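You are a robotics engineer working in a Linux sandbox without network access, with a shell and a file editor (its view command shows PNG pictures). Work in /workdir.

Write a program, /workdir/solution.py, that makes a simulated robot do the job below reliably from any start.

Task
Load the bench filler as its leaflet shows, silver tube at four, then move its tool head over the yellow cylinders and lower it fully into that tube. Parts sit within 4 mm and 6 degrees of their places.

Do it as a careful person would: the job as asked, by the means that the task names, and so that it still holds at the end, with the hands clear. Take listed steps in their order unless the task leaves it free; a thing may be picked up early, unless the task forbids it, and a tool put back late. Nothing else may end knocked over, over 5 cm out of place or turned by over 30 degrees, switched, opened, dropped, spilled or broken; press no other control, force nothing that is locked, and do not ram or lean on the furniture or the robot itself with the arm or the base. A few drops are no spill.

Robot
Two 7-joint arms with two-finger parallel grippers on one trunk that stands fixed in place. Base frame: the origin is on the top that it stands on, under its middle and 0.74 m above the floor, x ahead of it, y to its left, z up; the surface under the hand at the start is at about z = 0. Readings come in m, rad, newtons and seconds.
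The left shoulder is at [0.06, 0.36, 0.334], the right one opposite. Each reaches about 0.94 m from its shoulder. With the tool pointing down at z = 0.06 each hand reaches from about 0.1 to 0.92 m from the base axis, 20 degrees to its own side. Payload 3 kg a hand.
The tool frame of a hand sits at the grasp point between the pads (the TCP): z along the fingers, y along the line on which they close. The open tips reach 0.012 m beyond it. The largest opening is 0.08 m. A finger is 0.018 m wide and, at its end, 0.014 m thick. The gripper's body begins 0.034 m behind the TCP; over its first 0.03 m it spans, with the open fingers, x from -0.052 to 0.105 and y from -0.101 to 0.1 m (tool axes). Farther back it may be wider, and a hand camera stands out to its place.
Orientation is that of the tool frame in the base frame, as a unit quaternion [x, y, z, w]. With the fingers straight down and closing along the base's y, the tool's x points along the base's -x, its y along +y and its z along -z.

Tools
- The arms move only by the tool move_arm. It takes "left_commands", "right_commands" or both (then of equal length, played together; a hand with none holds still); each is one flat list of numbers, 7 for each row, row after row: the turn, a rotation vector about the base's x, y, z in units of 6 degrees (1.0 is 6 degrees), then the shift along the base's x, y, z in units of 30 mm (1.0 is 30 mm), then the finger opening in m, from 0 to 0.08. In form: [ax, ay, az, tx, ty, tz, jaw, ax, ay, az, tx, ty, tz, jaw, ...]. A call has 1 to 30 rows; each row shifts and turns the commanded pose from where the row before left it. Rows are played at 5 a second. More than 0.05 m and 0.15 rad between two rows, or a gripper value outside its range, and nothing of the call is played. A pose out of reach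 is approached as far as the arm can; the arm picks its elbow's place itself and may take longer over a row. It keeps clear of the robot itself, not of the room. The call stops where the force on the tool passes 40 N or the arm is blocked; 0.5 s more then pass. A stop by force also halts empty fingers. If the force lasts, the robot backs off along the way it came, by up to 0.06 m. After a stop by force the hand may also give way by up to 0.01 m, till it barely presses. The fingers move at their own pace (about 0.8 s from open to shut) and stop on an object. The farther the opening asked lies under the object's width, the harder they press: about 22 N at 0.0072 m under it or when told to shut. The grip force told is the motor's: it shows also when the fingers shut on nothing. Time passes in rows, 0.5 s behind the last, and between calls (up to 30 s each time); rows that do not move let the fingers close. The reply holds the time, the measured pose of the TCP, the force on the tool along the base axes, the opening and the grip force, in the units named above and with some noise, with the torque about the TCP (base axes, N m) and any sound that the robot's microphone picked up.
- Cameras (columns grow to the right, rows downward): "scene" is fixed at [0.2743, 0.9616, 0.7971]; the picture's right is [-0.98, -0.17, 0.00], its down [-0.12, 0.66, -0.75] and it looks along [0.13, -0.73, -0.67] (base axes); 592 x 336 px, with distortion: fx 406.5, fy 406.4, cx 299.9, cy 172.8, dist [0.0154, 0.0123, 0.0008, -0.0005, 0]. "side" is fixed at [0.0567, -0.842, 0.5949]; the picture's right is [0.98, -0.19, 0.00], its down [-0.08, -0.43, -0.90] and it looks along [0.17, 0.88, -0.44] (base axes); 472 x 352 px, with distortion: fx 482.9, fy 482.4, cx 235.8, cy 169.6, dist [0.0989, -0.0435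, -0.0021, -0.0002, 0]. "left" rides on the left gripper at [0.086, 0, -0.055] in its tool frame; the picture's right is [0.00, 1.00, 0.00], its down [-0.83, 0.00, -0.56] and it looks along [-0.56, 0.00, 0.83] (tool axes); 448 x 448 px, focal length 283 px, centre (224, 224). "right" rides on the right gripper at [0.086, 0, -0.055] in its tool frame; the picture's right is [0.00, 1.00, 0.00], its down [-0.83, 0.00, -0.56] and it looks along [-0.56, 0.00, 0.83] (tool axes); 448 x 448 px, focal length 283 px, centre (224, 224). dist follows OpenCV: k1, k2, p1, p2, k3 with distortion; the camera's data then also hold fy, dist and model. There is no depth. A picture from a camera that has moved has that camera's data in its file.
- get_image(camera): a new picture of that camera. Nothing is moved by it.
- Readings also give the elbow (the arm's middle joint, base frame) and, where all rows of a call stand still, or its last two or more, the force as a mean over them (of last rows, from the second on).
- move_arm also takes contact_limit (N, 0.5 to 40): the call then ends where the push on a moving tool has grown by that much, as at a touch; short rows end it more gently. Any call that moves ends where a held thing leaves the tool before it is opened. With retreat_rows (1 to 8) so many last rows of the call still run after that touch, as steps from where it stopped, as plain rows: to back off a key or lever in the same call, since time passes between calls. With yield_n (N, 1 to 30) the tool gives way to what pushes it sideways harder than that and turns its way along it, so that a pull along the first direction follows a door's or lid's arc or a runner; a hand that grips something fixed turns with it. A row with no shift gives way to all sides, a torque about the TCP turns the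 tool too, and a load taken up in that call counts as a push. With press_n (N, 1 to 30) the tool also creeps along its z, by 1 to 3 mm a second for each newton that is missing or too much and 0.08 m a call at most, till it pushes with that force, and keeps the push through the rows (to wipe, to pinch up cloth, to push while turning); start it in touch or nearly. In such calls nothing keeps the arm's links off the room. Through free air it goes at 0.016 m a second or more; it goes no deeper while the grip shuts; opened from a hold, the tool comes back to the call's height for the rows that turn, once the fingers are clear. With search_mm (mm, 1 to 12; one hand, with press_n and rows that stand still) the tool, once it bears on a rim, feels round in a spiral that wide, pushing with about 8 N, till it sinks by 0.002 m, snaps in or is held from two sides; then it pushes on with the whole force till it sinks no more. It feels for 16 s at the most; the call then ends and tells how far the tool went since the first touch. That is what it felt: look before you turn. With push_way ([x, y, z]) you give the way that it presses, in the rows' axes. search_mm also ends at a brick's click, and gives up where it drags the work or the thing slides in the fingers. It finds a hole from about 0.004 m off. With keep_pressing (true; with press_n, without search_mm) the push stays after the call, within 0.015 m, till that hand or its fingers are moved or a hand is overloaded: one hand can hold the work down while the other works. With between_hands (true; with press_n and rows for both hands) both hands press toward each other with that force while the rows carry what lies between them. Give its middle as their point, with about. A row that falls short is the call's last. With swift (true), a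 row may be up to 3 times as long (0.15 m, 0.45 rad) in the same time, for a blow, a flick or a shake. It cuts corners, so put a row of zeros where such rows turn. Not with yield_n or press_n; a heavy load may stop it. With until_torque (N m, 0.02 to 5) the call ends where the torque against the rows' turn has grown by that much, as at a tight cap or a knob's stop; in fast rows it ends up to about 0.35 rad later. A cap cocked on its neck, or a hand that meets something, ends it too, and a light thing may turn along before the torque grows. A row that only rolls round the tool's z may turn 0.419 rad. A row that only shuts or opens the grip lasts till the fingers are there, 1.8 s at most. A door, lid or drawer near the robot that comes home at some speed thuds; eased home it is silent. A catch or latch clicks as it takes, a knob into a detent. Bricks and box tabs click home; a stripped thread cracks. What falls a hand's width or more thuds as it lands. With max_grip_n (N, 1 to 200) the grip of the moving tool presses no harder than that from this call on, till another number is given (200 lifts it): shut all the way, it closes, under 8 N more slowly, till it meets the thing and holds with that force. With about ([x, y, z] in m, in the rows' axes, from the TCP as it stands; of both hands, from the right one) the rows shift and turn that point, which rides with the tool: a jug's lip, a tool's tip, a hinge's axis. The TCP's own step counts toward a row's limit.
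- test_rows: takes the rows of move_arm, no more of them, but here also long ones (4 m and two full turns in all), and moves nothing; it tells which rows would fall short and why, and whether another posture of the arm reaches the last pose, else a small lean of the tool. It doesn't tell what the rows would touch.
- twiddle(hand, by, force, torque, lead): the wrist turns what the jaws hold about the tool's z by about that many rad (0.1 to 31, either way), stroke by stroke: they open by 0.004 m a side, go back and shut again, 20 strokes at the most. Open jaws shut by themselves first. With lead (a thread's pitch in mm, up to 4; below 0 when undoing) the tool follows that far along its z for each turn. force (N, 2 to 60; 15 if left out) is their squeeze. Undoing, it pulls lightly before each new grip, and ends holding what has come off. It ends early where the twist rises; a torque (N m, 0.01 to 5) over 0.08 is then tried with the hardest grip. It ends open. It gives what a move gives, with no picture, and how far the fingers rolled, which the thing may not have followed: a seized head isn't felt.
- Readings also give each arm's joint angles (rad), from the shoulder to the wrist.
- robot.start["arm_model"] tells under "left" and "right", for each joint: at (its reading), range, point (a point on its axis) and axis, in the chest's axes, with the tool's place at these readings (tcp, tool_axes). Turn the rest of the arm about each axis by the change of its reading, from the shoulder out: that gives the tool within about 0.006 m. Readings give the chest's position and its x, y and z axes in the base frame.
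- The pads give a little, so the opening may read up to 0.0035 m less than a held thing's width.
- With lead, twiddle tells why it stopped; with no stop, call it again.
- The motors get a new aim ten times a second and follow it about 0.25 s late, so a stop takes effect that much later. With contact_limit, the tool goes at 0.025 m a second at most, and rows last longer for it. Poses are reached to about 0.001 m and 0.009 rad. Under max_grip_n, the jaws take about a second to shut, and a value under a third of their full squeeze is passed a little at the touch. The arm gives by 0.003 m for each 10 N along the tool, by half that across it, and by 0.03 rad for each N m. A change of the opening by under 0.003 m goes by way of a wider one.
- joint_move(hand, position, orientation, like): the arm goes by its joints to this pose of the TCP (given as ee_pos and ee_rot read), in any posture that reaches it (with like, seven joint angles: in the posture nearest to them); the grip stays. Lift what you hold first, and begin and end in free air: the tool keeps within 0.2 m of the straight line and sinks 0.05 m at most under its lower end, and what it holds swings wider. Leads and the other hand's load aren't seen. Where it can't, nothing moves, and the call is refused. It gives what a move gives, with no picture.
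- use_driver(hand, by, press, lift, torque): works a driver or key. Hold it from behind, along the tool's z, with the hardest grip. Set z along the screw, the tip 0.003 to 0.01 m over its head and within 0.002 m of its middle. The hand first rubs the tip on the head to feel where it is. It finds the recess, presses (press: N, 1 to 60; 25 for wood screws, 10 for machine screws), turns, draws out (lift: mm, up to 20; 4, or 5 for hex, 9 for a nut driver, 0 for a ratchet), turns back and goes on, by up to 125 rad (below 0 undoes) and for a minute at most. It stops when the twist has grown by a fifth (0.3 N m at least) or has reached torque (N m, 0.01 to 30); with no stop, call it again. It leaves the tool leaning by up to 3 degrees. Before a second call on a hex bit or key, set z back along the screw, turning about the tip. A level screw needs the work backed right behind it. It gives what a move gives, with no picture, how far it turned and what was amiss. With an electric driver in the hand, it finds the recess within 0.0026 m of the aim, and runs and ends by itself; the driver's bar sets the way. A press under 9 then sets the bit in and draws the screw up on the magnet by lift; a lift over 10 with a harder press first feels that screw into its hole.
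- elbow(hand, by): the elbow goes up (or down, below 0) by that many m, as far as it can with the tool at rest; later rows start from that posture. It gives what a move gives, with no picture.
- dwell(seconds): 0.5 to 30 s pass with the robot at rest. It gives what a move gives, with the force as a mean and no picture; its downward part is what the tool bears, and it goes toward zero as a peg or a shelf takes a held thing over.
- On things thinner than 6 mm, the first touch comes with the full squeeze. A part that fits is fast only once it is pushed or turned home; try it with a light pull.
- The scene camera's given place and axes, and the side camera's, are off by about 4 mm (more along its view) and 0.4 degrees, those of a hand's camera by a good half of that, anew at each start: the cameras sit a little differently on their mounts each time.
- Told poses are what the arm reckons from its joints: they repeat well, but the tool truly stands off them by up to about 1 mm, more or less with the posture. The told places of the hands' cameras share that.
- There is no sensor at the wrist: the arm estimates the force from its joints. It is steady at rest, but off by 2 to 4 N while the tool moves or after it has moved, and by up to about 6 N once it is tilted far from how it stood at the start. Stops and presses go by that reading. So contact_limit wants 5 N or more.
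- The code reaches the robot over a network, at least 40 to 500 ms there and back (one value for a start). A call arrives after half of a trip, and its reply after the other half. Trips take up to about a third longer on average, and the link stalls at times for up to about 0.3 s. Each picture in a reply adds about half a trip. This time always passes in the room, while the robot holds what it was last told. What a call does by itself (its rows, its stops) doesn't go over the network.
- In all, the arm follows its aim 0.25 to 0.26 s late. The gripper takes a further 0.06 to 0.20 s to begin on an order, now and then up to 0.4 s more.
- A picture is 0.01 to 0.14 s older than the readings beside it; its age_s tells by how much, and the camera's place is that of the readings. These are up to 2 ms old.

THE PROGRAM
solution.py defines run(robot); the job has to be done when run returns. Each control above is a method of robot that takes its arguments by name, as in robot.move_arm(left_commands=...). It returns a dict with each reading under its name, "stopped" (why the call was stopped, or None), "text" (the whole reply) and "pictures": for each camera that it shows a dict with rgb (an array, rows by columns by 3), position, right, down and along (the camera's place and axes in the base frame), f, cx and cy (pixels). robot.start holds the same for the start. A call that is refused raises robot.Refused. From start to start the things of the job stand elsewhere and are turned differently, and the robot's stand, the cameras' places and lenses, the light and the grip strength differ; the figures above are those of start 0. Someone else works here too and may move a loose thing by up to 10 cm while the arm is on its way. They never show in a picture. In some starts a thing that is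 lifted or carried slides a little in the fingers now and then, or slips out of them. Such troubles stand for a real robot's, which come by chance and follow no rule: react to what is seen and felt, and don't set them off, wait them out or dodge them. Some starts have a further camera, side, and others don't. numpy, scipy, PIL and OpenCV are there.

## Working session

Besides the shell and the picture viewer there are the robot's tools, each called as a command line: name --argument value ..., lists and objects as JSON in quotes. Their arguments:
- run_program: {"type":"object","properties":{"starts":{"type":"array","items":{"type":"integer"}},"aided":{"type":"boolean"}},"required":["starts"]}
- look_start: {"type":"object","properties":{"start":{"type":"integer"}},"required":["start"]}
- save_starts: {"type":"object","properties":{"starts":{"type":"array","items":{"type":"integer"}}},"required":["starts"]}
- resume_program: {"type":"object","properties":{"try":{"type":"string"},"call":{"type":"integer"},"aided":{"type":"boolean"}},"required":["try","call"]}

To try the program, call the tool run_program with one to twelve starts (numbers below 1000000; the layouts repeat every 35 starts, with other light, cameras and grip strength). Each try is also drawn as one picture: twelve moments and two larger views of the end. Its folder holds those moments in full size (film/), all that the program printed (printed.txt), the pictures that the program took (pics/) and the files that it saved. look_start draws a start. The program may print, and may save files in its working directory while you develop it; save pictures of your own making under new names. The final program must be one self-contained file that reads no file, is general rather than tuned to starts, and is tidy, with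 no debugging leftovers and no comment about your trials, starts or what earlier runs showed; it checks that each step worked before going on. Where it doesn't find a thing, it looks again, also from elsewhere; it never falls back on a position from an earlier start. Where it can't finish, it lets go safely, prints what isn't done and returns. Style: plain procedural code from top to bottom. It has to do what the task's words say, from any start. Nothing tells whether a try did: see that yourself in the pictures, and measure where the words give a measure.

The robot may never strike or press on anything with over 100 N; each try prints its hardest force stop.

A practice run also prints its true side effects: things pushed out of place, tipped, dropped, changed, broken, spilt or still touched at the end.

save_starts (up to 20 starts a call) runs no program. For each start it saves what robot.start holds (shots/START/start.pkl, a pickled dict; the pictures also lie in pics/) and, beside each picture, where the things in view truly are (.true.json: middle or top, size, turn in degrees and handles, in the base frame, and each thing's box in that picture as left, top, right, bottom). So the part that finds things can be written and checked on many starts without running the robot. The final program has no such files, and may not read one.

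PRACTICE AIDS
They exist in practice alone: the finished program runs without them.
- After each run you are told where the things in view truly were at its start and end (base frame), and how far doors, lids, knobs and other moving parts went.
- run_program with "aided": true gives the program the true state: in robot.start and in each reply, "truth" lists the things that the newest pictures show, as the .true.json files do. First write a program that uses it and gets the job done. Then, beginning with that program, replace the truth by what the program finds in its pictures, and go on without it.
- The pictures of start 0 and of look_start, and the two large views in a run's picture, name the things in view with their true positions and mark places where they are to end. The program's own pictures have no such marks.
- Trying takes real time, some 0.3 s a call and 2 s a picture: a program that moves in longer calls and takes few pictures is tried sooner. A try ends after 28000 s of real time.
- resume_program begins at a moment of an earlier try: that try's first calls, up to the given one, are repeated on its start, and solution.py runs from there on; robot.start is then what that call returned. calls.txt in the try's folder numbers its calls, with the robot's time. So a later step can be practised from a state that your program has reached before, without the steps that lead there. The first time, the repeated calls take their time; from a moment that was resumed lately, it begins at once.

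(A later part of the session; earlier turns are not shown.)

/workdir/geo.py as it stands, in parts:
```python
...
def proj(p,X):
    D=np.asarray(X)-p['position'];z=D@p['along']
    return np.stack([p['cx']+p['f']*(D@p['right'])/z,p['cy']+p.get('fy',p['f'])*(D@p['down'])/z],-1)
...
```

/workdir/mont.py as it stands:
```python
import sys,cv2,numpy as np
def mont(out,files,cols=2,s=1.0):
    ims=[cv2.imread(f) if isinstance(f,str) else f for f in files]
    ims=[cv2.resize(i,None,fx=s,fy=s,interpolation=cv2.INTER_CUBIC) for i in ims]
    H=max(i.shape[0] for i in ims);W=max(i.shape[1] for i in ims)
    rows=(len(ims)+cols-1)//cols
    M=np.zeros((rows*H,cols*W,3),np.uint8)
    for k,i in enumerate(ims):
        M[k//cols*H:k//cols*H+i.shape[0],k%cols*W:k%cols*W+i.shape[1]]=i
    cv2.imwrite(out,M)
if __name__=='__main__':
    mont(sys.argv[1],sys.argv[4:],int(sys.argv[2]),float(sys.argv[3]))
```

View /workdir/v/a.png

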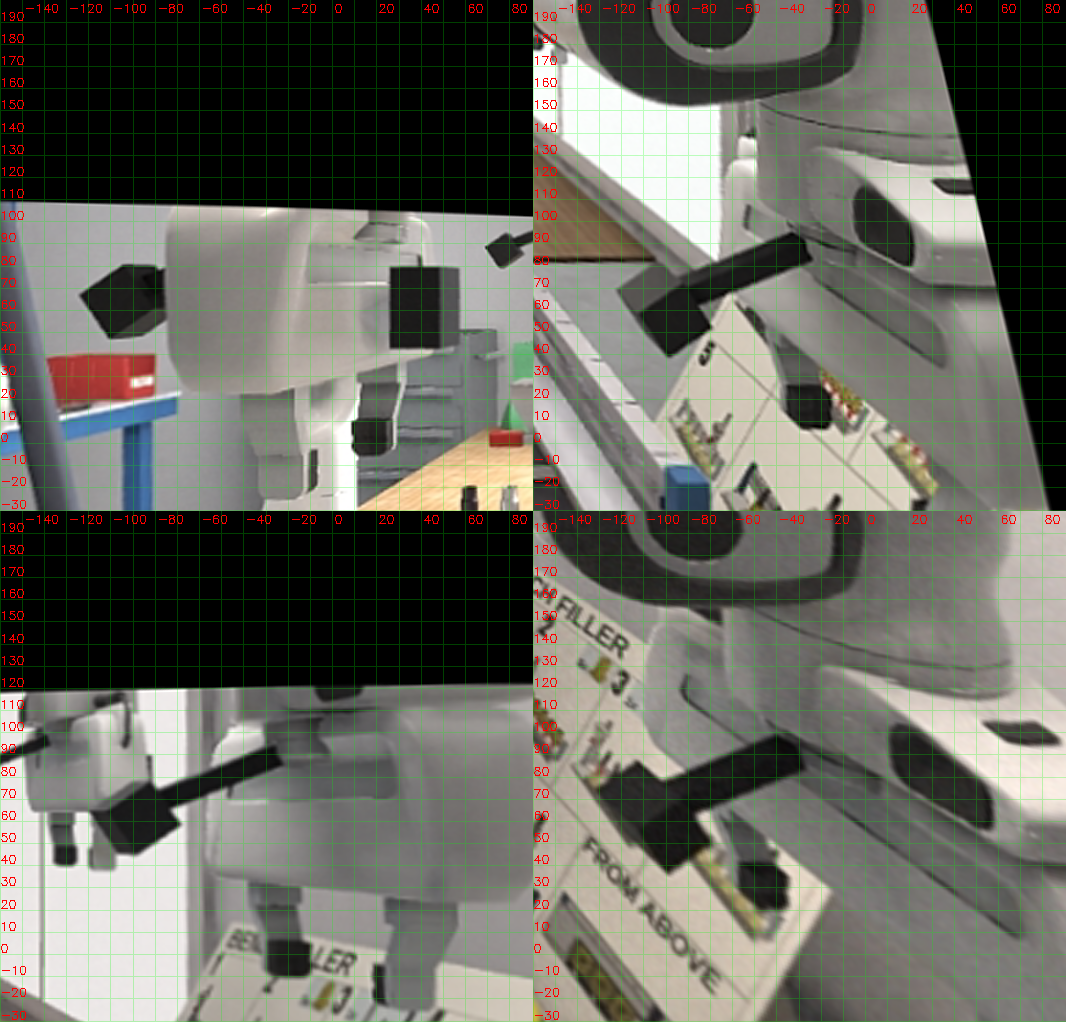

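```bash
cd /workdir; cat > src/a_head.py <<'E'
"""Load the bench filler as its leaflet shows, then lower its head into the silver tube.

The leaflet's order: five yellow holders into the nests, a tube into each holder (the silver
one at four), the carriage to four, the head down. Lengths are in m, angles in rad unless
they are named degrees, and a pose is a 4 x 4 matrix in the base frame.
"""
import itertools

import cv2
import numpy as np
from scipy import ndimage
from scipy.optimize import least_squares
from scipy.spatial.transform import Rotation

# The filler, in a frame on the table under nest 3: x toward the rail, y toward nest 1.
PITCH = 0.075
NEST_Y = {n: (3 - n) * PITCH for n in range(1, 6)}
NEST_FLOOR, NEST_RIM = 0.016, 0.022
LABEL_X, LABEL_Z, LABEL_HALF = -0.0445, 0.0165, np.array([0.0065, 0.008])
CARRIAGE_HOME = 0.252
KNOB_X, KNOB_Z, KNOB_TOP, KNOB_RADIUS = 0.055, 0.308, 0.321, 0.014
HANDLE_X, HANDLE_Z, HEAD_STROKE = -0.045, 0.209, 0.04
RACK_X, RACK_Y, RACK_PITCH, RACK_FLOOR, RACK_TOP = -0.004, 0.372, 0.058, 0.005, 0.036
SILVER_NEST = 4

# The parts, in a frame at the middle of the foot with z up the axis.
HOLDER_HEIGHT, HOLDER_RADIUS, BORE_RADIUS, BORE_FLOOR = 0.07, 0.0225, 0.014, 0.02
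FLANGE_HALF, FLANGE_HEIGHT = 0.028, 0.006
TUBE_HEIGHT, TUBE_RADIUS, NECK_RADIUS, SHOULDER_HEIGHT = 0.115, 0.013, 0.011, 0.09

# The arms. The left one is the mirror image of the right one.
HANDS = ("left", "right")
UPPER_ARM = np.array([0.0825, 0.0, 0.316])
FOREARM = np.array([-0.0825, 0.0, 0.384])
WRIST = np.array([-0.088, 0.0, 0.207])
MIRROR = {"left": np.array([1.0, -1.0, 1.0]), "right": np.ones(3)}
DOWN = np.diag([-1.0, 1.0, -1.0])
UP = np.array([0.0, 0.0, 1.0])
OPEN = 0.08


# ---------------------------------------------------------------- geometry

def turn(axis, angle):
    """Rotation matrices about the axis 0, 1 or 2, for one angle or an array of them."""
    angle = np.asarray(angle, float)
    i, j = (axis + 1) % 3, (axis + 2) % 3
    rot = np.zeros(angle.shape + (3, 3))
    rot[..., axis, axis] = 1
    rot[..., i, i] = rot[..., j, j] = np.cos(angle)
    rot[..., j, i] = np.sin(angle)
    rot[..., i, j] = -rot[..., j, i]
    return rot


def frame(origin=(0, 0, 0), rot=np.eye(3)):
    pose = np.eye(4)
    pose[:3, :3], pose[:3, 3] = rot, origin
    return pose


def inverse(pose):
    return frame(-pose[:3, :3].T @ pose[:3, 3], pose[:3, :3].T)


def shifted(pose, by):
    return frame(pose[:3, 3] + by, pose[:3, :3])


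def nudged(pose, step):
    """The pose after a shift and a turn, six numbers in its own axes."""
    return pose @ frame(step[:3], Rotation.from_rotvec(step[3:]).as_matrix())


def apply(pose, points):
    return np.asarray(points, float) @ pose[:3, :3].T + pose[:3, 3]


def difference(a, b):
    """The shift and the rotation vector, in base axes, that lead from pose a to pose b."""
    return b[:3, 3] - a[:3, 3], Rotation.from_matrix(b[:3, :3] @ a[:3, :3].T).as_rotvec()


def length(v):
    return np.sqrt(np.sum(np.square(v), axis=-1))


def unit(v):
    return v / np.maximum(length(v), 1e-12)[..., None]


def pointing(yaw_degrees, lean_degrees=0.0):
    """Tool axes: fingers down, the hand leaning to its camera's side, then turned about z."""
    return turn(2, np.radians(yaw_degrees)) @ turn(1, -np.radians(lean_degrees)) @ DOWN


def tilt(pose):
    return np.arccos(np.clip(pose[2, 2], -1, 1))


E
cat > src/b_kin.py <<'E'
# ---------------------------------------------------------------- kinematics

def links(q):
    """Origins and axes of a right arm's links, from its shoulder, for rows of joint angles."""
    rots = [turn(2, q[..., 0])]
    for k in range(1, 7):
        rots.append(rots[-1] @ turn(2 - k % 2, q[..., k]))
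    elbow = rots[2] @ UPPER_ARM
    wrist = elbow + rots[3] @ FOREARM
    tcp = wrist + rots[5] @ WRIST
    return [0 * tcp] * 3 + [elbow, wrist, wrist, tcp], rots


def to_arm(job, hand, pose):
    """A base pose as a right arm with its shoulder at the origin would see it."""
    m = MIRROR[hand]
    return frame((pose[:3, 3] - job["shoulder"][hand]) * m, pose[:3, :3] * np.outer(m, m))


def tool_at(job, hand, q):
    origins, rots = links(q)
    m = MIRROR[hand]
    return frame(origins[6] * m + job["shoulder"][hand], rots[6] * np.outer(m, m))


def strain(job, q):
    """How awkward postures are: near a joint's limit, or with the elbow swung aside."""
    room = np.minimum(q - job["range"][:, 0], job["range"][:, 1] - q)
    wanted = np.array([0.5, 0.4, 0.5, 0.2, 0.5, 0.4, 0.4])
    cost = 2 * np.sum(np.maximum(0, 1 - room / wanted) ** 2, axis=-1)
    cost = cost + 0.15 * q[..., 2] ** 2 + 0.2 * q[..., 4] ** 2 + 0.03 * q[..., 0] ** 2
    cost = cost + 4 * np.maximum(0, 1.2 - q[..., 3]) ** 2
    return np.where((room.min(axis=-1) > 0.02) & (q[..., 3] > 0.65), cost, np.inf)


def postures(job, hand, pose):
    """The joint angles that reach a pose, one set for each of many angles of the last joint."""
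    goal = to_arm(job, hand, pose)
    q7 = np.tile(np.linspace(*job["range"][6], 96), 2)
    branch = np.repeat([1.0, -1.0], 96)
    rot6 = goal[:3, :3] @ turn(2, -q7)
    wrist = goal[:3, 3] - rot6 @ WRIST
    a, b = length(UPPER_ARM), length(FOREARM)
    with np.errstate(invalid="ignore"):
        q4 = (np.arccos((length(wrist) ** 2 - a * a - b * b) / (2 * a * b))
              + np.arcsin(UPPER_ARM[0] / a) - np.arcsin(FOREARM[0] / b))
        in4 = FOREARM + turn(1, -q4) @ UPPER_ARM
        in6 = np.einsum("nij,ni->nj", rot6, wrist)
        q6 = (branch * np.arccos(in4[:, 2] / np.hypot(in6[:, 0], in6[:, 2]))
              - np.arctan2(in6[:, 0], in6[:, 2]))
        q6 = (q6 + 1.8) % (2 * np.pi) - 1.8
        in5 = np.einsum("nij,nj->ni", turn(1, q6), in6)
        q5 = np.angle((in4[:, 0] + 1j * in4[:, 1]) * (in5[:, 0] - 1j * in5[:, 1]))
        rot3 = rot6 @ turn(1, -q6) @ turn(2, -q5) @ turn(1, -q4)
        q = np.vstack([np.column_stack([
            np.arctan2(s * rot3[:, 1, 2], s * rot3[:, 0, 2]), s * np.arccos(rot3[:, 2, 2]),
            np.arctan2(s * rot3[:, 2, 1], -s * rot3[:, 2, 0]), q4, q5, q6, q7]) for s in (1, -1)])
        cost = strain(job, q)
    order = np.argsort(cost)
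    return q[order[cost[order] < 5]]


def follow(job, hand, q, poses):
    """The postures in which the arm passes through nearby poses from q, or None."""
    track = []
    for pose in poses:
        goal = to_arm(job, hand, pose)
        for _ in range(25):
            origins, rots = links(q)
            error = np.concatenate(difference(frame(origins[6], rots[6]), goal))
            if length(error) < 3e-4:
                break
            axes = np.array([rots[k][:, 2 - k % 2] for k in range(7)])
            jacobian = np.hstack([np.cross(axes, origins[6] - np.array(origins)), axes]).T
            room = np.minimum(q - job["range"][:, 0], job["range"][:, 1] - q)
            ease = np.clip(room / 0.15, 0.05, 1) ** 2
            step = ease * (jacobian.T @ np.linalg.solve(
                (jacobian * ease) @ jacobian.T + 1e-5 * np.eye(6), error))
            q = q + step * min(1.0, 0.2 / np.abs(step).max())
        else:
            return None
        if not np.isfinite(strain(job, q)):
            return None
        track.append(q)
    return np.array(track)


# ---------------------------------------------------------------- room to move

def balls(start, end, count, radius):
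    return np.column_stack([np.linspace(start, end, count), np.full(count, radius)])


def hand_balls(jaw):
    """Balls (x, y, z, radius) that fill the hand, in the tool frame of a right arm."""
    parts = [balls((x, -0.09, -0.045), (x, 0.09, -0.045), 15, 0.0125) for x in (-0.01, 0.01)]
    parts += [balls((0, -0.08, z), (0, 0.08, z), 9, 0.026) for z in (-0.062, -0.083)]
    parts += [balls((0, 0.085, -0.105), (0, 0.06, -0.105), 2, 0.023),
              balls((0, 0, -0.085), (0, 0, -0.085), 1, 0.036),
              balls((0, 0, -0.12), (0, 0, -0.15), 2, 0.047),
              balls((-0.012, -0.068, -0.118), (0.012, -0.068, -0.118), 2, 0.023),
              balls((-0.039, 0, -0.05), (-0.039, 0, -0.07), 2, 0.018),
              balls((0.04, 0, -0.084), (0.07, 0, -0.072), 3, 0.01),
              balls((0.093, 0, -0.062), (0.093, 0, -0.062), 1, 0.02)]
    for s in (-1, 1):
        parts += [balls((x, s * (jaw / 2 + 0.007), -0.005), (x, s * (jaw / 2 + 0.007), 0.005),
                        2, 0.0075) for x in (-0.003, 0.003)]
        parts.append(balls((0, s * (jaw / 2 + 0.012), -0.016),
                           (0, s * (jaw / 2 + 0.015), -0.028), 2, 0.012))
    return np.vstack(parts)


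LINK_BALLS = {
    2: balls((0, 0, 0.1), (0.04, 0, 0.27), 3, 0.07),
    3: np.vstack([balls((0, -0.05, 0), (0, 0.05, 0), 2, 0.065),
                  balls((-0.07, 0, 0.06), (-0.0825, 0, 0.17), 3, 0.062)]),
    4: np.vstack([balls((0, 0.06, -0.17), (0, 0.09, -0.06), 4, 0.038),
                  balls((0, 0.04, 0), (0, 0.078, 0), 2, 0.056)]),
    5: np.vstack([balls((0, -0.012, 0), (-0.04, -0.008, -0.005), 2, 0.053),
                  balls((-0.088, 0, 0.03), (-0.088, 0, -0.045), 4, 0.047)]),
}


def arm_balls(job, hand, q, jaw, load=None):
    """Centres (postures x balls x 3) and radii of an arm and of a load given in its tool frame."""
    origins, rots = links(np.atleast_2d(q))
    groups = list(LINK_BALLS.items()) + [(6, hand_balls(jaw))]
    if load is not None:
        groups.append((6, load * np.append(MIRROR[hand], 1)))
    centres = np.concatenate([b[:, :3] @ rots[k].transpose(0, 2, 1) + origins[k][:, None]
                              for k, b in groups], axis=1)
    return (centres * MIRROR[hand] + job["shoulder"][hand],
            np.concatenate([b[:, 3] for _, b in groups]))


def part_balls(kind, pose):
    if kind == "holder":
        edge = FLANGE_HALF - 0.005
        found = np.vstack([balls((0, 0, 0.024), (0, 0, 0.056), 3, 0.025)]
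                          + [balls((x, -edge, 0.005), (x, edge, 0.005), 4, 0.007)
                             for x in np.linspace(-edge, edge, 4)])
    else:
        found = balls((0, 0, 0.01), (0, 0, TUBE_HEIGHT - 0.01), 9, TUBE_RADIUS + 0.001)
    return np.column_stack([apply(pose, found[:, :3]), found[:, 3]])


def box(pose, x, y, z, rounding=0.0):
    """A solid between limits in a pose's axes; the rounding of its upright edges makes rods."""
    limits = np.array([x, y, z], float)
    half = (limits[:, 1] - limits[:, 0]) / 2 - [rounding, rounding, 0]
    return inverse(pose @ frame(limits.mean(axis=1))), half, rounding


def rod(pose, radius, z):
    return box(pose, (-radius, radius), (-radius, radius), z, radius)


def part_solids(part):
    if part["kind"] == "holder":
        side = (-FLANGE_HALF, FLANGE_HALF)
        return [rod(part["pose"], HOLDER_RADIUS, (0, HOLDER_HEIGHT)),
                box(part["pose"], side, side, (0, FLANGE_HEIGHT))]
    return [rod(part["pose"], TUBE_RADIUS, (0, TUBE_HEIGHT))]


def filler_solids(job):
    """The filler with its rack, by name."""
    base = job["filler"]
    carriage = base @ frame((0, job["carriage"], 0))
    head = carriage @ frame((0, 0, -job["lowered"]))
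    return {
        "plate": box(base, (-0.058, 0.096), (-0.197, 0.305), (0, 0.009)),
        "tray": box(base, (-0.053, 0.036), (-0.197, 0.197), (0, NEST_RIM)),
        "rail": box(base, (0.062, 0.094), (-0.19, 0.3), (0.055, 0.105)),
        "near post": box(base, (0.064, 0.096), (-0.197, -0.17), (0, 0.111)),
        "far post": box(base, (0.064, 0.096), (0.272, 0.302), (0, 0.111)),
        "slide": box(carriage, (0.06, 0.1), (-0.02, 0.02), (0.055, 0.115)),
        "column": box(carriage, (0.04, 0.067), (-0.015, 0.015), (0.05, 0.287)),
        "knob": rod(carriage @ frame((KNOB_X, 0, 0)), KNOB_RADIUS, (0.287, KNOB_TOP)),
        "hopper": box(head, (-0.029, 0.029), (-0.041, 0.041), (0.25, 0.288)),
        "funnel": box(head, (-0.022, 0.045), (-0.028, 0.028), (0.225, 0.25)),
        "bracket": box(head, (-0.022, 0.045), (-0.014, 0.014), (0.192, 0.225)),
        "handle": box(head, (-0.067, -0.022), (-0.011, 0.011), (0.198, 0.22)),
        "nozzle": rod(head, 0.006, (0.169, 0.2)),
        "rack": box(base @ frame((RACK_X, RACK_Y, 0)), (-0.147, 0.147), (-0.026, 0.026),
                    (0, RACK_TOP)),
    }


def room_solids(job):
    """The leaflets' stands, the test plate beside the filler, the arms' feet and the mast."""
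    base = job["filler"]
    solids = [box(base @ frame((0.135, 0, 0), turn(1, 0.63)), (0, 0.2), (-1.1, 0.115), (0, 0.33)),
              box(base, (0.41, 0.6), (-1.5, 1.5), (0, 1.5)),
              box(base, (0.085, 0.2), (-1.1, -0.43), (0, 0.05)),
              rod(frame(), 0.05, (0, 0.09)),
              box(frame(), (-0.12, 0.06), (-0.035, 0.035), (0.04, 0.1)),
              rod(frame((0, 0, 0.05), turn(1, -0.3)), 0.035, (0, 1.2))]
    for shoulder in job["shoulder"].values():
        foot = frame(shoulder * [1, 1, 0])
        solids += [box(foot, (-0.155, 0.078), (-0.097, 0.097), (0, 0.05), 0.07),
                   rod(foot, 0.072, (0, 0.22)), rod(foot, 0.1, (0.22, 0.4))]
    return solids


def obstacles(job, hand, without=()):
    """All that an arm must keep off, but for the named pieces and the given parts."""
    solids = room_solids(job)
    solids += [s for name, s in filler_solids(job).items() if name not in without]
    for part in job["parts"]:
        if part["pose"] is not None and part["name"] not in without:
            solids += part_solids(part)
    other = HANDS[hand == "left"]
    origins, rots = links(joints(job, other))
    m = MIRROR[other]
    for k, x, y, z in ((2, (-0.07, 0.15), (-0.12, 0.12), (0, 0.38)),
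                       (3, (-0.16, 0.06), (-0.13, 0.13), (-0.06, 0.45)),
                       (6, (-0.07, 0.12), (-0.11, 0.11), (-0.3, 0.02))):
        solids.append(box(frame(origins[k] * m + job["shoulder"][other],
                                rots[k] * np.outer(m, m)), x, y, z))
    return solids


def distance(solid, points):
    to_solid, half, rounding = solid
    over = np.abs(apply(to_solid, points)) - half
    flat = (np.hypot(np.maximum(over[..., 0], 0), np.maximum(over[..., 1], 0))
            + np.minimum(np.maximum(over[..., 0], over[..., 1]), 0) - rounding)
    return (np.hypot(np.maximum(flat, 0), np.maximum(over[..., 2], 0))
            + np.minimum(np.maximum(flat, over[..., 2]), 0))


def clearance(job, hand, q, solids, jaw, load=None, enough=0.04):
    """For each posture, the gap between the arm and the solids or the table, up to enough."""
    centres, radii = arm_balls(job, hand, q, jaw, load)
    gap = np.minimum(enough, (centres[..., 2] - radii).min(axis=1) + 0.008)
    low = (centres - radii[:, None]).min(axis=1) - enough
    high = (centres + radii[:, None]).max(axis=1) + enough
    for solid in solids:
        to_solid, half, rounding = solid
        middle = -to_solid[:3, 3] @ to_solid[:3, :3]
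        extent = (half + rounding) @ np.abs(to_solid[:3, :3])
        near = np.all((low < middle + extent) & (high > middle - extent), axis=1) & (gap > 0)
        if near.any():
            gap[near] = np.minimum(gap[near], (distance(solid, centres[near]) - radii).min(axis=1))
    return gap


E
cat > t1.py <<'E'
exec(open('src/a_head.py').read()+open('src/b_kin.py').read())
import pickle,time
from mont import mont
def joints(job,h): return np.array(job['now'][h+'_joint angles'])
out=[]
for s,cam,y0 in [(0,'scene',.4),(4,'scene',.45),(6,'side',.35),(7,'side',.45)]:
    d=pickle.load(open(f'shots/{s}/start.pkl','rb'))
    job=dict(now=d,shoulder={h:np.array(d['arm_model'][h]['point'][0])+d['chest position'] for h in HANDS},range=np.array(d['arm_model']['left']['range']),filler=frame((0.359,y0-0.252,0)),carriage=0.252,lowered=0,parts=[])
    p=d['pictures'][cam];K=np.array([[p['f'],0,p['cx']],[0,p['fy'],p['cy']],[0,0,1]])
    I=cv2.resize(cv2.undistort(p['rgb'],K,p['dist'])[...,::-1],None,fx=1.6,fy=1.6)
    from geo import proj
    for h in HANDS:
        q=joints(job,h);T=frame(d[h+'_ee_pos'],Rotation.from_quat(d[h+'_ee_rot']).as_matrix())
        t=time.time();Q=postures(job,h,T);t1=time.time();c=clearance(job,h,Q[:30],obstacles(job,h),0.08);t2=time.time()
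        print(np.round(np.concatenate(difference(tool_at(job,h,q),T)),4),len(Q),Q[0].round(2),q,np.abs(tool_at(job,h,Q[-1])-T).max(),t1-t,t2-t1)
        C,r=arm_balls(job,h,q,0.08)
        for c,rr in zip(C[0],r):
            z=(c-p['position'])@p['along']
            if z>0.1: cv2.circle(I,tuple((proj(p,c)*1.6).astype(int)),int(rr/z*p['f']*1.6),(0,200,0),1)
    for T,half,r in room_solids(job)+list(filler_solids(job).values()):
        cs=np.array(list(itertools.product((-1,1),repeat=3)));X=apply(inverse(T),cs*(half+[r,r,0]))
        for i in range(8):
            for j in range(i):
                if np.abs(cs[i]-cs[j]).sum()==2:
                    L=np.linspace(X[i],X[j],20);L=L[(L-p['position'])@p['along']>0.1]
                    if len(L): cv2.polylines(I,[(proj(p,L)*1.6).astype(np.int32)],False,(0,0,255),1)
    out.append(I)
mont('v/a.png',out,2,1)
E
python3 t1.py
```

```text
[-0.0002  0.      0.0011  0.0018 -0.0014  0.    ] 56 [ 1.05 -0.05 -1.48  2.12 -0.06  1.03 -0.39] [-3.960e-01 -2.000e-03 -4.000e-02  2.117e+00  0.000e+00  1.026e+00
 -4.380e-01] 3.3306690738754696e-16 0.0008783340454101562 0.002409219741821289
[ 0.0004  0.0002  0.0002  0.0003 -0.0008  0.002 ] 61 [-0.02 -0.81 -0.04  2.8  -0.03  1.15 -0.03] [-0.113 -0.808  0.051  2.798  0.04   1.152 -0.094] 2.3765711620882257e-16 0.0005178451538085938 0.0019931793212890625
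[-0.0005  0.0005 -0.0006 -0.0003  0.0012  0.001 ] 36 [-0.62  0.36 -0.07  1.7   0.03  1.09 -0.7 ] [-0.99   0.375  0.356  1.698 -0.143  1.096 -0.588] 7.663140955127545e-16 0.0007853507995605469 0.0020902156829833984
[ 0.0005  0.0005  0.0006  0.0002 -0.0019  0.0004] 59 [ 0.09 -0.26 -0.01  2.43 -0.    0.98  0.09] [ 0.01  -0.265  0.073  2.431  0.023  0.977  0.068] 3.893195775371507e-16 0.0004410743713378906 0.0019731521606445312
[ 0.0003  0.0008 -0.0005  0.0005 -0.0002  0.0012] 55 [ 1.08 -0.05 -0.4   2.   -0.02  1.18  0.69] [ 0.531 -0.042  0.143  1.998  0.007  1.185  0.672] 6.735063895479954e-16 0.0006022453308105469 0.0021293163299560547
[ 0.0001  0.0004  0.0003 -0.     -0.0004 -0.0011] 61 [-0.17 -0.55 -0.07  2.59 -0.04  1.1  -0.21] [-0.246 -0.546 -0.005  2.592 -0.003  1.096 -0.25 ] 2.220446049250313e-16 0.00038909912109375 0.001865386962890625
[-0.0004  0.0008  0.0004  0.0016  0.0002  0.002 ] 56 [ 0.32 -0.04 -0.91  2.07 -0.04  1.1  -0.57] [-0.588 -0.026 -0.01   2.072  0.     1.098 -0.604] 9.367073089405764e-15 0.000553131103515625 0.0019352436065673828
[ 0.0001 -0.0002  0.      0.0002 -0.0004 -0.001 ] 60 [ 0.1  -0.22 -0.09  2.4  -0.02  0.96  0.03] [-2.000e-03 -2.230e-01  1.200e-02  2.405e+00  3.000e-03  9.600e-01
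  7.000e-03] 5.036382453099304e-16 0.00039768218994140625 0.0018677711486816406
```

View /workdir/v/a.png

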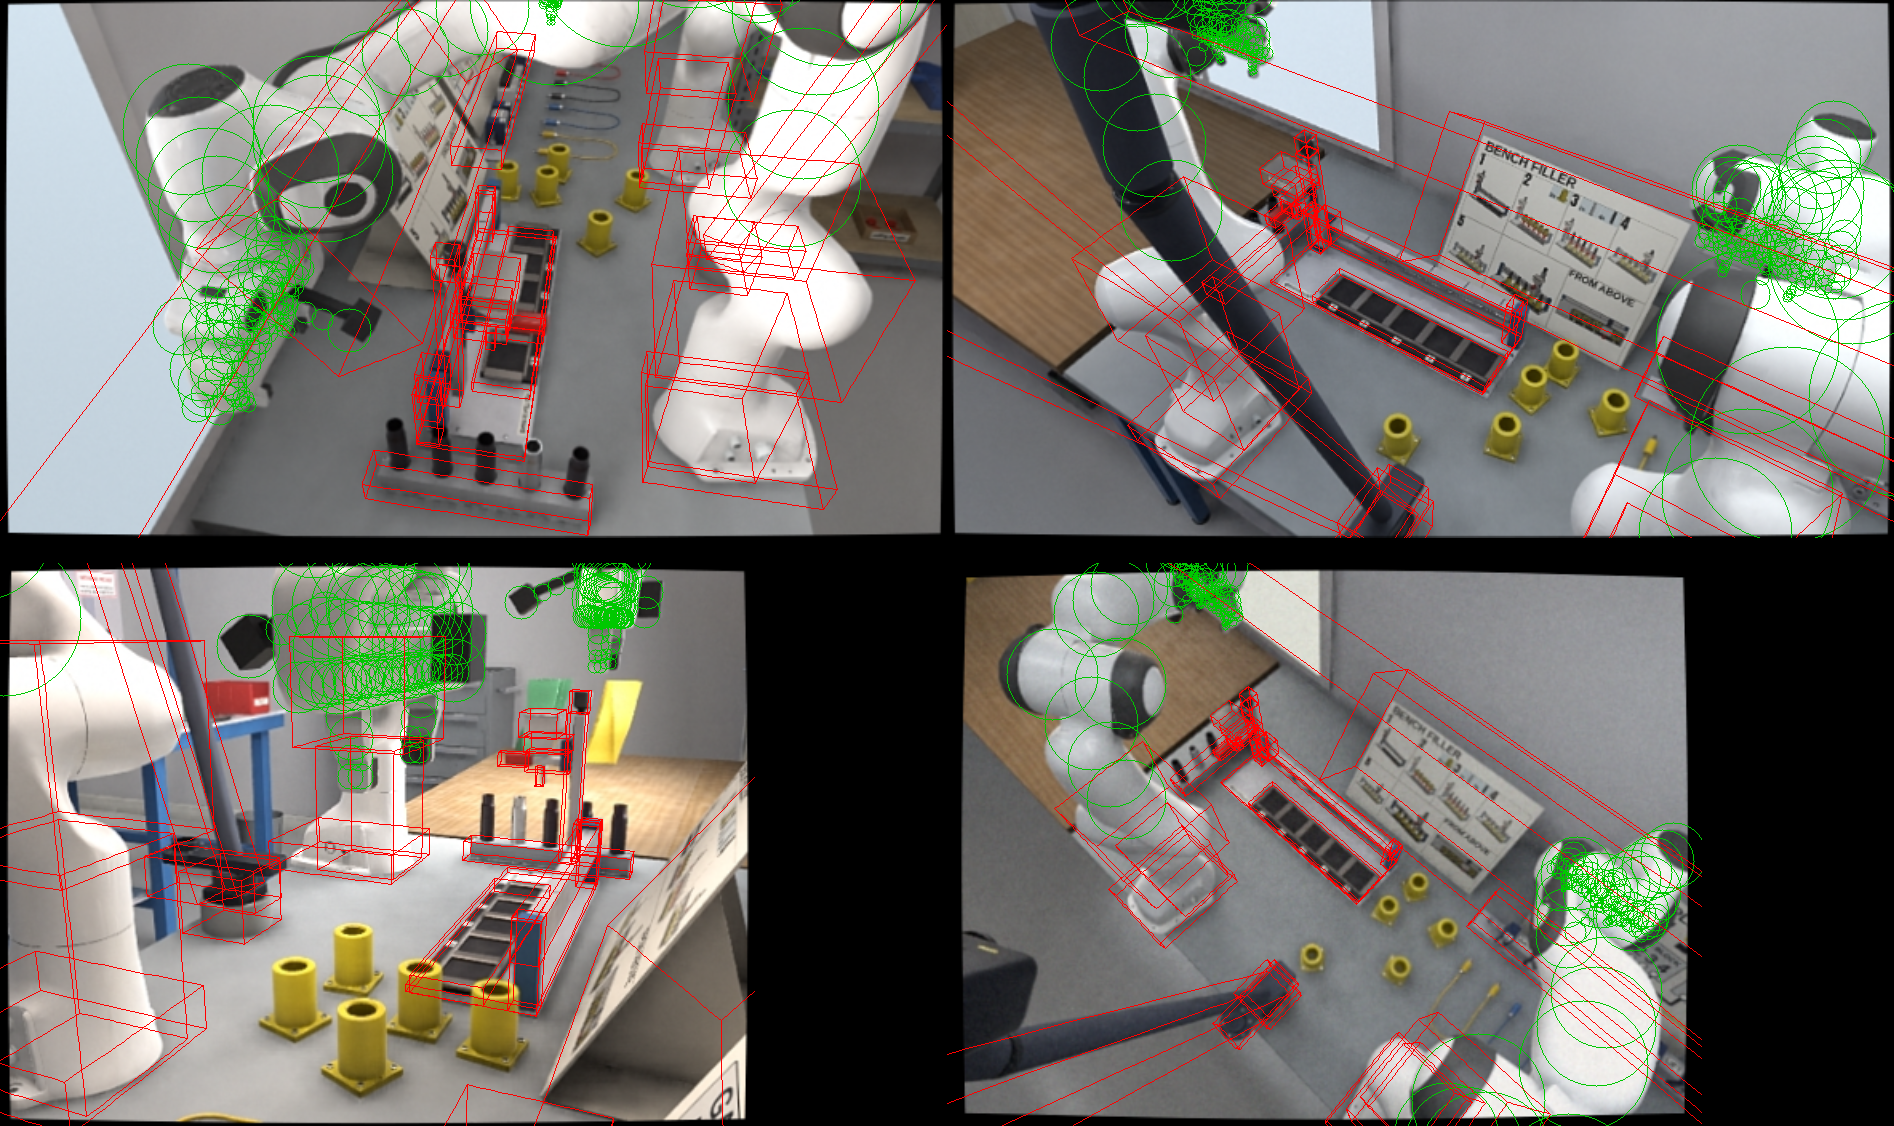

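```bash
cd /workdir; python3 - <<'E'
s=open('src/b_kin.py').read()
s=s.replace("    2: balls((0, 0, 0.1), (0.04, 0, 0.27), 3, 0.07),\n","")
s=s.replace("rod(frame((0, 0, 0.05), turn(1, -0.3)), 0.035, (0, 1.2))","rod(frame((0, 0, 0.05), turn(1, -0.26)), 0.04, (0, 1.2))")
s=s.replace("(-0.088, 0, -0.045), 4, 0.047","(-0.088, 0, -0.055), 4, 0.047")
open('src/b_kin.py','w').write(s)
E
cat > src/c_move.py <<'E'
# ---------------------------------------------------------------- moving

def joints(job, hand):
    return np.array(job["now"][hand + "_joint angles"])


def tool(job, hand):
    now = job["now"]
    return frame(now[hand + "_ee_pos"], Rotation.from_quat(now[hand + "_ee_rot"]).as_matrix())


def opening(job, hand):
    return job["now"][hand + "_gripper_width"]


def force(job, hand):
    return np.array(job["now"][hand + "_contact_force"])


def play(job, hand, rows, **options):
    """Plays rows of (turn, shift) at the hand's set opening; returns why they were stopped."""
    rows = [[*np.degrees(w) / 6, *np.asarray(s) / 0.03, job["jaw"][hand]] for w, s in rows]
    for first in range(0, len(rows), 30):
        flat = np.ravel(rows[first:first + 30]).tolist()
        job["now"] = job["robot"].move_arm(**{hand + "_commands": flat}, **options)
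        if job["now"]["stopped"]:
            break
    return job["now"]["stopped"]


def still(count):
    return [(np.zeros(3), np.zeros(3))] * count


def straight(job, hand, goal, speed=0.1, rest=1, **options):
    shift, swing = difference(tool(job, hand), goal)
    count = int(max(length(shift) * 5 / speed, length(swing) / 0.1)) + 1
    return play(job, hand, [(swing / count, shift / count)] * count + still(rest), **options)


def set_jaw(job, hand, width, **options):
    job["jaw"][hand] = width
    play(job, hand, still(2), **options)


def leg_is_free(job, hand, a, b, solids, load):
    """Whether the straight way in the joints keeps its distance; less is asked near tight ends."""
    jaw = max(job["jaw"][hand], opening(job, hand))
    centres, _ = arm_balls(job, hand, np.linspace(a, b, 5), jaw, load)
    way = length(np.diff(centres, axis=0)).sum(axis=0).max()
    for spacing in (0.08, 0.012):
        t = np.linspace(0, 1, int(way / spacing) + 3)
        gap = clearance(job, hand, a + t[:, None] * (b - a), solids, jaw, load, 0.025)
        wanted = np.minimum(gap[0] + 0.08 * way * t, gap[-1] + 0.08 * way * (1 - t)) - 0.004
        if np.any(gap < np.minimum(wanted, 0.02)):
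            return False
    return True


def shortest_way(cost):
    """The cheapest chain of stops from stop 0 to stop 1, or None."""
    total, before = dijkstra(np.where(np.isfinite(cost), cost, 0), indices=0,
                             return_predecessors=True)
    if not np.isfinite(total[1]):
        return None
    chain = [1]
    while chain[0] != 0:
        chain.insert(0, before[chain[0]])
    return chain


def route(job, hand, goal, solids, load):
    """Postures to pass through on a free way to the goal posture, or None."""
    start = joints(job, hand)
    if leg_is_free(job, hand, start, goal, solids, load):
        return [goal]
    stops = []
    for t, aside in itertools.product((0, 0.25, 0.5, 0.75, 1), (0, -0.08, 0.1)):
        q = start + t * (goal - start)
        pose = tool_at(job, hand, q)
        for rise in (0.02, 0.06, 0.11, 0.17, 0.24, 0.32):
            track = follow(job, hand, q, [shifted(pose, (aside, 0, rise))])
            if track is not None:
                q = track[-1]
                stops.append(q)
    if not stops:
        return None
    gap = clearance(job, hand, np.array(stops), solids, opening(job, hand), load)
    stops = np.array([start, goal] + [q for q, g in zip(stops, gap) if g > 0.012])
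    places = links(stops)[0][6]
    cost = (0.15 + 0.1 * length(stops[:, None] - stops)
            + length((places[:, None] - places) * [1, 1, 2]))
    free = set()
    for _ in range(1500):
        chain = shortest_way(cost)
        if chain is None:
            break
        for i, j in zip(chain, chain[1:]):
            if (i, j) not in free and not leg_is_free(job, hand, stops[i], stops[j], solids, load):
                cost[i, j] = cost[j, i] = np.inf
                break
            free.add((i, j))
        else:
            return list(stops[chain[1:]])
    return None


def travel(job, hand, goal, pose=None, load=None):
    """Takes an arm round the obstacles to a posture; returns whether it got there."""
    stops = route(job, hand, goal, obstacles(job, hand), load)
    if stops is None:
        log("no route", hand)  #DBG
        return False
    for q in stops:
        aim = tool_at(job, hand, q)
        t0 = job["now"]["clock"]; q0 = joints(job, hand)  #DBG
        try:
            job["now"] = job["robot"].joint_move(
                hand=hand, position=aim[:3, 3].tolist(), like=q.tolist(),
                orientation=Rotation.from_matrix(aim[:3, :3]).as_quat().tolist())
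        except job["robot"].Refused:
            return False
        log(" jm", hand, aim[:3, 3], "dq %.2f" % np.abs(q - q0).max(), "dt %.1f" % (job["now"]["clock"] - t0), "qerr %.3f" % np.abs(joints(job, hand) - q).max(), "err", 1000 * difference(aim, tool(job, hand))[0])  #DBG
        if job["now"]["stopped"] or np.abs(joints(job, hand) - q).max() > 0.6:
            return False
    return True


E
sed -i 's/^from scipy.spatial.transform import Rotation/from scipy.sparse.csgraph import dijkstra\nfrom scipy.spatial.transform import Rotation/' src/a_head.py
cat > src/dbg.py <<'E'


# ---- development wrapper
import pickle, time, traceback
np.set_printoptions(precision=4, suppress=True, linewidth=200)
_LOG = []
_PICS = []
_STATE = {"n": 0, "clock": 0}
def log(*a):
    _LOG.append("[%d %.0f p%d] " % (_STATE["n"], _STATE["clock"], len(_PICS) - 1) + " ".join(str(x) for x in a))
def note(**kw):
    _PICS[-1].setdefault("notes", []).append(kw)
class _Proxy:
    def __init__(self, robot):
        self._r = robot; self.start = robot.start; self.Refused = robot.Refused; self.last = robot.start
    def __getattr__(self, name):
        def f(**kw):
            try:
                r = getattr(self._r, name)(**kw)
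            except self.Refused as e:
                log("REFUSED", name, e); raise
            _STATE["n"] += 1
            if "clock" in r:
                self.last = r; _STATE["clock"] = r["clock"]
                extra = [l for l in r["text"].split("\n") if not l.startswith(("clock", "left_", "right_", "chest", "left joints", "right joints"))]
                if extra or r["stopped"]: log("TEXT", name, r["stopped"], extra)
            for c, p in r["pictures"].items():
                _PICS.append(dict(cam=c, pic=p, truth=r.get("truth"), n=_STATE["n"], now={k: v for k, v in self.last.items() if k not in ("pictures", "text", "truth")}))
            return r
        return f
_run = run
def run(robot):
    t = time.process_time()
    try:
        _run(_Proxy(robot))
    except Exception:
        log(traceback.format_exc()); print(traceback.format_exc()[-600:])
    log("cpu %.0f" % (time.process_time() - t))
    open("log.txt", "w").write("\n".join(_LOG) + "\n")
    pickle.dump(_PICS, open("P.pkl", "wb"))
E
cat > src/exp1.py <<'E'
def best_grip(job, hand, T, h, leans, jaw, solids, spins=range(0,360,15), rise=0.06):
    out=[]
    for lean in leans:
        for spin in spins:
            G=frame((0,0,h),pointing(spin,lean)); Q=postures(job,hand,T@G)[:40:2]
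            if not len(Q): continue
            gap=clearance(job,hand,Q,solids,jaw)
            c=strain(job,Q)+3*np.maximum(0,1-gap/0.02)**2+(lean/40)**2+np.where(gap<0.003,np.inf,0)
            k=np.argmin(c)
            if np.isfinite(c[k]): out.append((c[k],lean,spin,Q[k],gap[k]))
    return sorted(out,key=lambda o:o[0])
def snap(job,c): return job['robot'].get_image(camera=c)
def rep(job,hand,name,goal=None):
    T=tool(job,hand); log(name,T[:3,3],'F',force(job,hand),job['now'][hand+'_torque'],'w',opening(job,hand),job['now'][hand+'_grip_force'],*(() if goal is None else ('err',1000*difference(goal,T)[0],np.degrees(difference(goal,T)[1]).round(2))))
def near(r,p):
    t=min(r['truth']['things'] if isinstance(r['truth'],dict) else r['truth'],key=lambda t:length(np.array(t['centre'])-p)); log('truth',{k:v for k,v in t.items() if k not in('box','size')})
def carry(job,part,target,hands=HANDS):
    kind=part['kind']; h=0.06 if kind=='holder' else 0.082; jaw=0.07 if kind=='holder' else 0.045
    rise=0.05 if kind=='holder' else 0.065
    C=[]
    for hand in hands:
        S=obstacles(job,hand,[part['name']])
        A=best_grip(job,hand,part['pose'],h+(0.02 if kind=='tube' else 0),(0,10,20),jaw,S); B=best_grip(job,hand,target,h+(0.02 if kind=='tube' else 0),(0,10,20),jaw-0.01,S)
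        C+=[(a[0]+b[0]+0.15*length(a[3]-b[3]),hand,a,b) for a in A for b in B if a[1]==b[1] and (kind=='tube' or (a[2]-b[2])%90==0)]
    c,hand,a,b=min(C,key=lambda c:c[0]); log('plan',part['name'],hand,c,a,b)
    if kind=='tube': h+=0.02
    pick=part['pose']@frame((0,0,h),pointing(a[2],a[1])); put=target@frame((0,0,h),pointing(b[2],b[1]))
    set_jaw(job,hand,jaw)
    q=follow(job,hand,a[3],[shifted(pick,UP*0.05)])[-1]; assert travel(job,hand,q)
    r=snap(job,hand); near(r,pick[:3,3])
    straight(job,hand,pick,0.06); rep(job,hand,'at',pick)
    play(job,hand,still(2)); rep(job,hand,'still',pick)
    straight(job,hand,pick); rep(job,hand,'again',pick)
    set_jaw(job,hand,0); rep(job,hand,'shut',pick); r=snap(job,hand); near(r,pick[:3,3])
    grip=inverse(tool(job,hand))@part['pose']; part['pose']=None
    straight(job,hand,shifted(pick,UP*0.045),0.06); rep(job,hand,'up')
    q=follow(job,hand,b[3],[shifted(put,UP*(0.02 if kind=='holder' else 0.075))])[-1]; assert travel(job,hand,q,load=part_balls(kind,grip))
    rep(job,hand,'hover'); r=snap(job,hand); near(r,tool(job,hand)[:3,3]-UP*.03)
    straight(job,hand,shifted(put,-UP*0.02),0.025,contact_limit=6); rep(job,hand,'down',put); r=snap(job,hand); near(r,put[:3,3])
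    set_jaw(job,hand,jaw-0.01)
    straight(job,hand,shifted(tool(job,hand),UP*0.04)); r=snap(job,hand); near(r,put[:3,3])
    part['pose']=target
    return hand
def run(robot):
    d=robot.start
    job=dict(robot=robot,now=d,shoulder={h:np.array(d['arm_model'][h]['point'][0])+d['chest position'] for h in HANDS},range=np.array(d['arm_model']['left']['range']),filler=frame((0.359,0.55-0.252,0)),carriage=0.252,lowered=0,parts=[],jaw=dict(left=.08,right=.08))
    for i,(p,y) in enumerate([([0.298, -0.018], -108.0),([0.429, 0.0], -84.0),([0.082, 0.204], -112.0), ([0.166, 0.02], -126.0), ([0.384, -0.098], 4.0)]):
        job['parts'].append(dict(name='h%d'%i,kind='holder',pose=frame((*p,0),turn(2,np.radians(y)))))
    for i in range(5): job['parts'].append(dict(name='t%d'%i,kind='tube',pose=frame((0.239+0.058*i,0.67,0.005))))
    def park(h):
        assert travel(job,h,postures(job,h,frame((0.35,0.7*(1 if h=='left' else -1),0.45),pointing(45 if h=='left' else -45)))[0])
    park('right')
    nest=lambda n,z:job['filler']@frame((0,NEST_Y[n],z))
    carry(job,job['parts'][0],nest(1,NEST_FLOOR),['left'])
    carry(job,job['parts'][1],nest(4,NEST_FLOOR),['left'])
    carry(job,job['parts'][7],nest(1,NEST_FLOOR+BORE_FLOOR),['left'])
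    carry(job,job['parts'][6],nest(4,NEST_FLOOR+BORE_FLOOR),['left'])
    hand='left'
    K=frame((0.414,0.55,0.309),pointing(0)); set_jaw(job,hand,0.06)
    assert travel(job,hand,postures(job,hand,shifted(K,UP*0.05))[0]); snap(job,hand)
    straight(job,hand,K,0.06); set_jaw(job,hand,0); rep(job,hand,'knob',K); snap(job,hand)
    for y in list(np.arange(0.01,0.12,0.01))+[0.2,0.3,0.315,0.32,0.324,0.327]:
        G=shifted(K,(0,-y,0)); straight(job,hand,G,0.06); rep(job,hand,'slide',G)
    set_jaw(job,hand,0.06); straight(job,hand,shifted(G,UP*.06)); r=snap(job,hand); near(r,np.array([.415,.223,.182]))
    job['carriage']=-0.075
    park('left'); hand='right'
    H=frame((0.31,0.223,0.209)); S=obstacles(job,hand,['handle'])
    A=best_grip(job,hand,H,0,(20,30,40,50,60),0.05,S,[0]); log(A)
    a=A[0]; G=H@frame((0,0,0),pointing(0,a[1])); set_jaw(job,hand,0.05)
    assert travel(job,hand,follow(job,hand,a[3],[G@frame((0,0,-0.06))])[-1]); snap(job,hand)
    straight(job,hand,G,0.06); snap(job,hand); set_jaw(job,hand,0); rep(job,hand,'handle',G)
    for z in np.arange(0.005,0.046,0.005):
        straight(job,hand,shifted(G,-UP*z),0.025,contact_limit=15); rep(job,hand,'lower',shifted(G,-UP*z))
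    r=snap(job,hand); near(r,np.array([.361,.223,.22]))
    set_jaw(job,hand,0.05); straight(job,hand,tool(job,hand)@frame((0,0,-0.06))); robot.dwell(seconds=3); r=snap(job,hand); near(r,np.array([.361,.223,.22]))
E
cat src/{a_head,b_kin,c_move,exp1,dbg}.py > solution.py
```

```text
(no output)
```

run_program --starts '[3]' --aided true

```text
start 3: the program ran to its end; ended at 17 s after 10 calls; force stops 0; side effects: bf cylinder2 is still touched; picture: runs/005_start3/film.png
truly, at the start (base frame, m): small yellow cylinder middle [0.082, 0.204, 0.035], turned -112.0 degrees; short black tube middle [0.239, 0.67, 0.063], turned -90.0 degrees; small yellow cylinder middle [0.166, 0.02, 0.035], turned -126.0 degrees; short black tube middle [0.471, 0.67, 0.063], turned -90.0 degrees; small yellow cylinder middle [0.298, -0.018, 0.035], turned -108.0 degrees; short black tube middle [0.355, 0.67, 0.063], turned -90.0 degrees; small yellow cylinder middle [0.384, -0.098, 0.035], turned 4.0 degrees; short silver tube middle [0.297, 0.67, 0.063], turned -90.0 degrees; small yellow cylinder middle [0.429, 0.0, 0.035], turned -84.0 degrees; short black tube middle [0.413, 0.67, 0.063], turned -90.0 degrees; filler tool head middle [0.361, 0.55, 0.249], slid to 0.0 (shut 0.0, open 0.04); filler carriage middle [0.415, 0.55, 0.182], slid to 0.0 (shut 0.0, open 0.407); filler leaflet middle [0.606, 0.164, 0.133], turned -88.0 degrees; hose chart middle [0.624, -0.44, 0.133], turned -90.0 degrees; yellow hose plug middle [0.375, -0.19, 0.008], turned -90.0 degrees; yellow hose plug middle [0.375, -0.27, 0.008], turned -90.0 degrees
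truly, at the end (base frame, m): small yellow cylinder middle [0.082, 0.204, 0.035], turned -112.0 degrees; short black tube middle [0.239, 0.67, 0.063], turned -90.0 degrees; small yellow cylinder middle [0.166, 0.02, 0.035], turned -126.0 degrees; short black tube middle [0.471, 0.67, 0.063], turned -90.0 degrees; small yellow cylinder middle [0.298, -0.018, 0.08], turned -108.0 degrees; short black tube middle [0.355, 0.67, 0.063], turned -90.0 degrees; small yellow cylinder middle [0.384, -0.098, 0.035], turned 4.0 degrees; short silver tube middle [0.297, 0.67, 0.063], turned -90.0 degrees; small yellow cylinder middle [0.429, 0.0, 0.035], turned -84.0 degrees; short black tube middle [0.413, 0.67, 0.063], turned -90.0 degrees; yellow hose plug middle [0.375, -0.19, 0.008], turned -90.0 degrees; yellow air hose middle [0.27, -0.231, 0.003]; yellow hose plug middle [0.375, -0.27, 0.008], turned -90.0 degrees; blue hose plug middle [0.375, -0.33, 0.008], turned -90.0 degrees; filler leaflet middle [0.606, 0.164, 0.133], turned -88.0 degrees; blue air hose middle [0.269, -0.37, 0.003]
truly, parts that move: filler tool head slides from 0 (shut) to 40 (open) mm: 0 at the start, 0 to 0 on the way, 0 at the end; filler carriage slides from 0 (shut) to 407 (open) mm: 0 at the start, 0 to 0 on the way, 0 at the end
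 recent call last):
  File "solution.py", line 586, in run
    _run(_Proxy(robot))
    ~~~~^^^^^^^^^^^^^^^
  File "solution.py", line 530, in run
    carry(job,job['parts'][0],nest(1,NEST_FLOOR),['left'])
    ~~~~~^^^^^^^^^^^^^^^^^^^^^^^^^^^^^^^^^^^^^^^^^^^^^^^^^
  File "solution.py", line 513, in carry
    q=follow(job,hand,b[3],[shifted(put,UP*(0.02 if kind=='holder' else 0.075))])[-1]; assert travel(job,hand,q,load=part_balls(kind,grip))
                                                                                              ~~~~~~^^^^^^^^^^^^^^^^^^^^^^^^^^^^^^^^^^^^^^^
AssertionError
```

```bash
cd /workdir; cat $(ls -d runs/* | tail -1)/log.txt | cut -c1-330
```

```text
[1 3 p-1]  jm right [ 0.35 -0.7   0.45] dq 0.99 dt 3.3 qerr 0.007 err [ 0.9 -0.1  0.2]
[1 3 p-1] plan h0 left 1.68797526366517 (np.float64(0.08702880464926682), 10, 30, array([ 0.7524,  0.3106,  0.2241,  2.6487, -0.007 ,  0.0286, -0.3937]), np.float64(0.02875931648404455)) (np.float64(1.3543495510649928), 10, 30, array([ 0.225 ,  0.1116, -0.1592,  2.8998,  1.4019, -0.0805, -0.8155]), np.float64(0.01036948699674537
[3 8 p-1]  jm left [ 0.298 -0.018  0.11 ] dq 1.01 dt 2.4 qerr 0.060 err [-0.1001  0.1997  0.6999]
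[4 8 p0] truth {'name': 'small yellow cylinder', 'centre': [0.298, -0.018, 0.035], 'yaw': -108.0, 'tilt': 0, 'foot_top_z': [0.0, 0.07]}
[5 10 p0] at [ 0.2981 -0.018   0.0591] F [ 0.5 -1.6 -1. ] [0.13, 0.11, 0.07] w 0.07 0.0 err [ 0.1  0.  -0.9] [-0.03 -0.01 -0.02]
[6 11 p0] still [ 0.298  -0.0179  0.0592] F [ 0.7 -1.7 -0.7] [0.1, 0.15, 0.03] w 0.07 0.1 err [ 0.   0.1 -0.8] [-0.03 -0.01 -0.02]
[7 13 p0] again [ 0.2981 -0.0181  0.0603] F [ 1.1 -1.6 -1.4] [0.06, 0.23, -0.08] w 0.07 0.0 err [ 0.1 -0.1  0.3] [-0.03 -0.01 -0.02]
[8 14 p0] shut [ 0.2981 -0.0181  0.0602] F [ 1.1 -1.4 -0.7] [0.06, 0.19, -0.08] w 0.0445 31.0 err [ 0.1 -0.1  0.2] [-0.03 -0.01 -0.02]
[9 14 p1] truth {'name': 'small yellow cylinder', 'centre': [0.298, -0.018, 0.035], 'yaw': -108.0, 'tilt': 0, 'foot_top_z': [0.0, 0.07]}
[10 17 p1] up [ 0.2975 -0.0182  0.1048] F [ 0.6 -1.1 -2.5] [0.21, 0.02, -0.17] w 0.0445 31.1
[10 17 p1] no route left
[10 17 p1] Traceback (most recent call last):
  File "solution.py", line 586, in run
    _run(_Proxy(robot))
    ~~~~^^^^^^^^^^^^^^^
  File "solution.py", line 530, in run
    carry(job,job['parts'][0],nest(1,NEST_FLOOR),['left'])
    ~~~~~^^^^^^^^^^^^^^^^^^^^^^^^^^^^^^^^^^^^^^^^^^^^^^^^^
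  File "solution.py", line 513, in carry
    q=follow(job,hand,b[3],[shifted(put,UP*(0.02 if kind=='holder' else 0.075))])[-1]; assert travel(job,hand,q,load=part_balls(kind,grip))
                                                                                              ~~~~~~^^^^^^^^^^^^^^^^^^^^^^^^^^^^^^^^^^^^^^^
AssertionError

[10 17 p1] cpu 2
```

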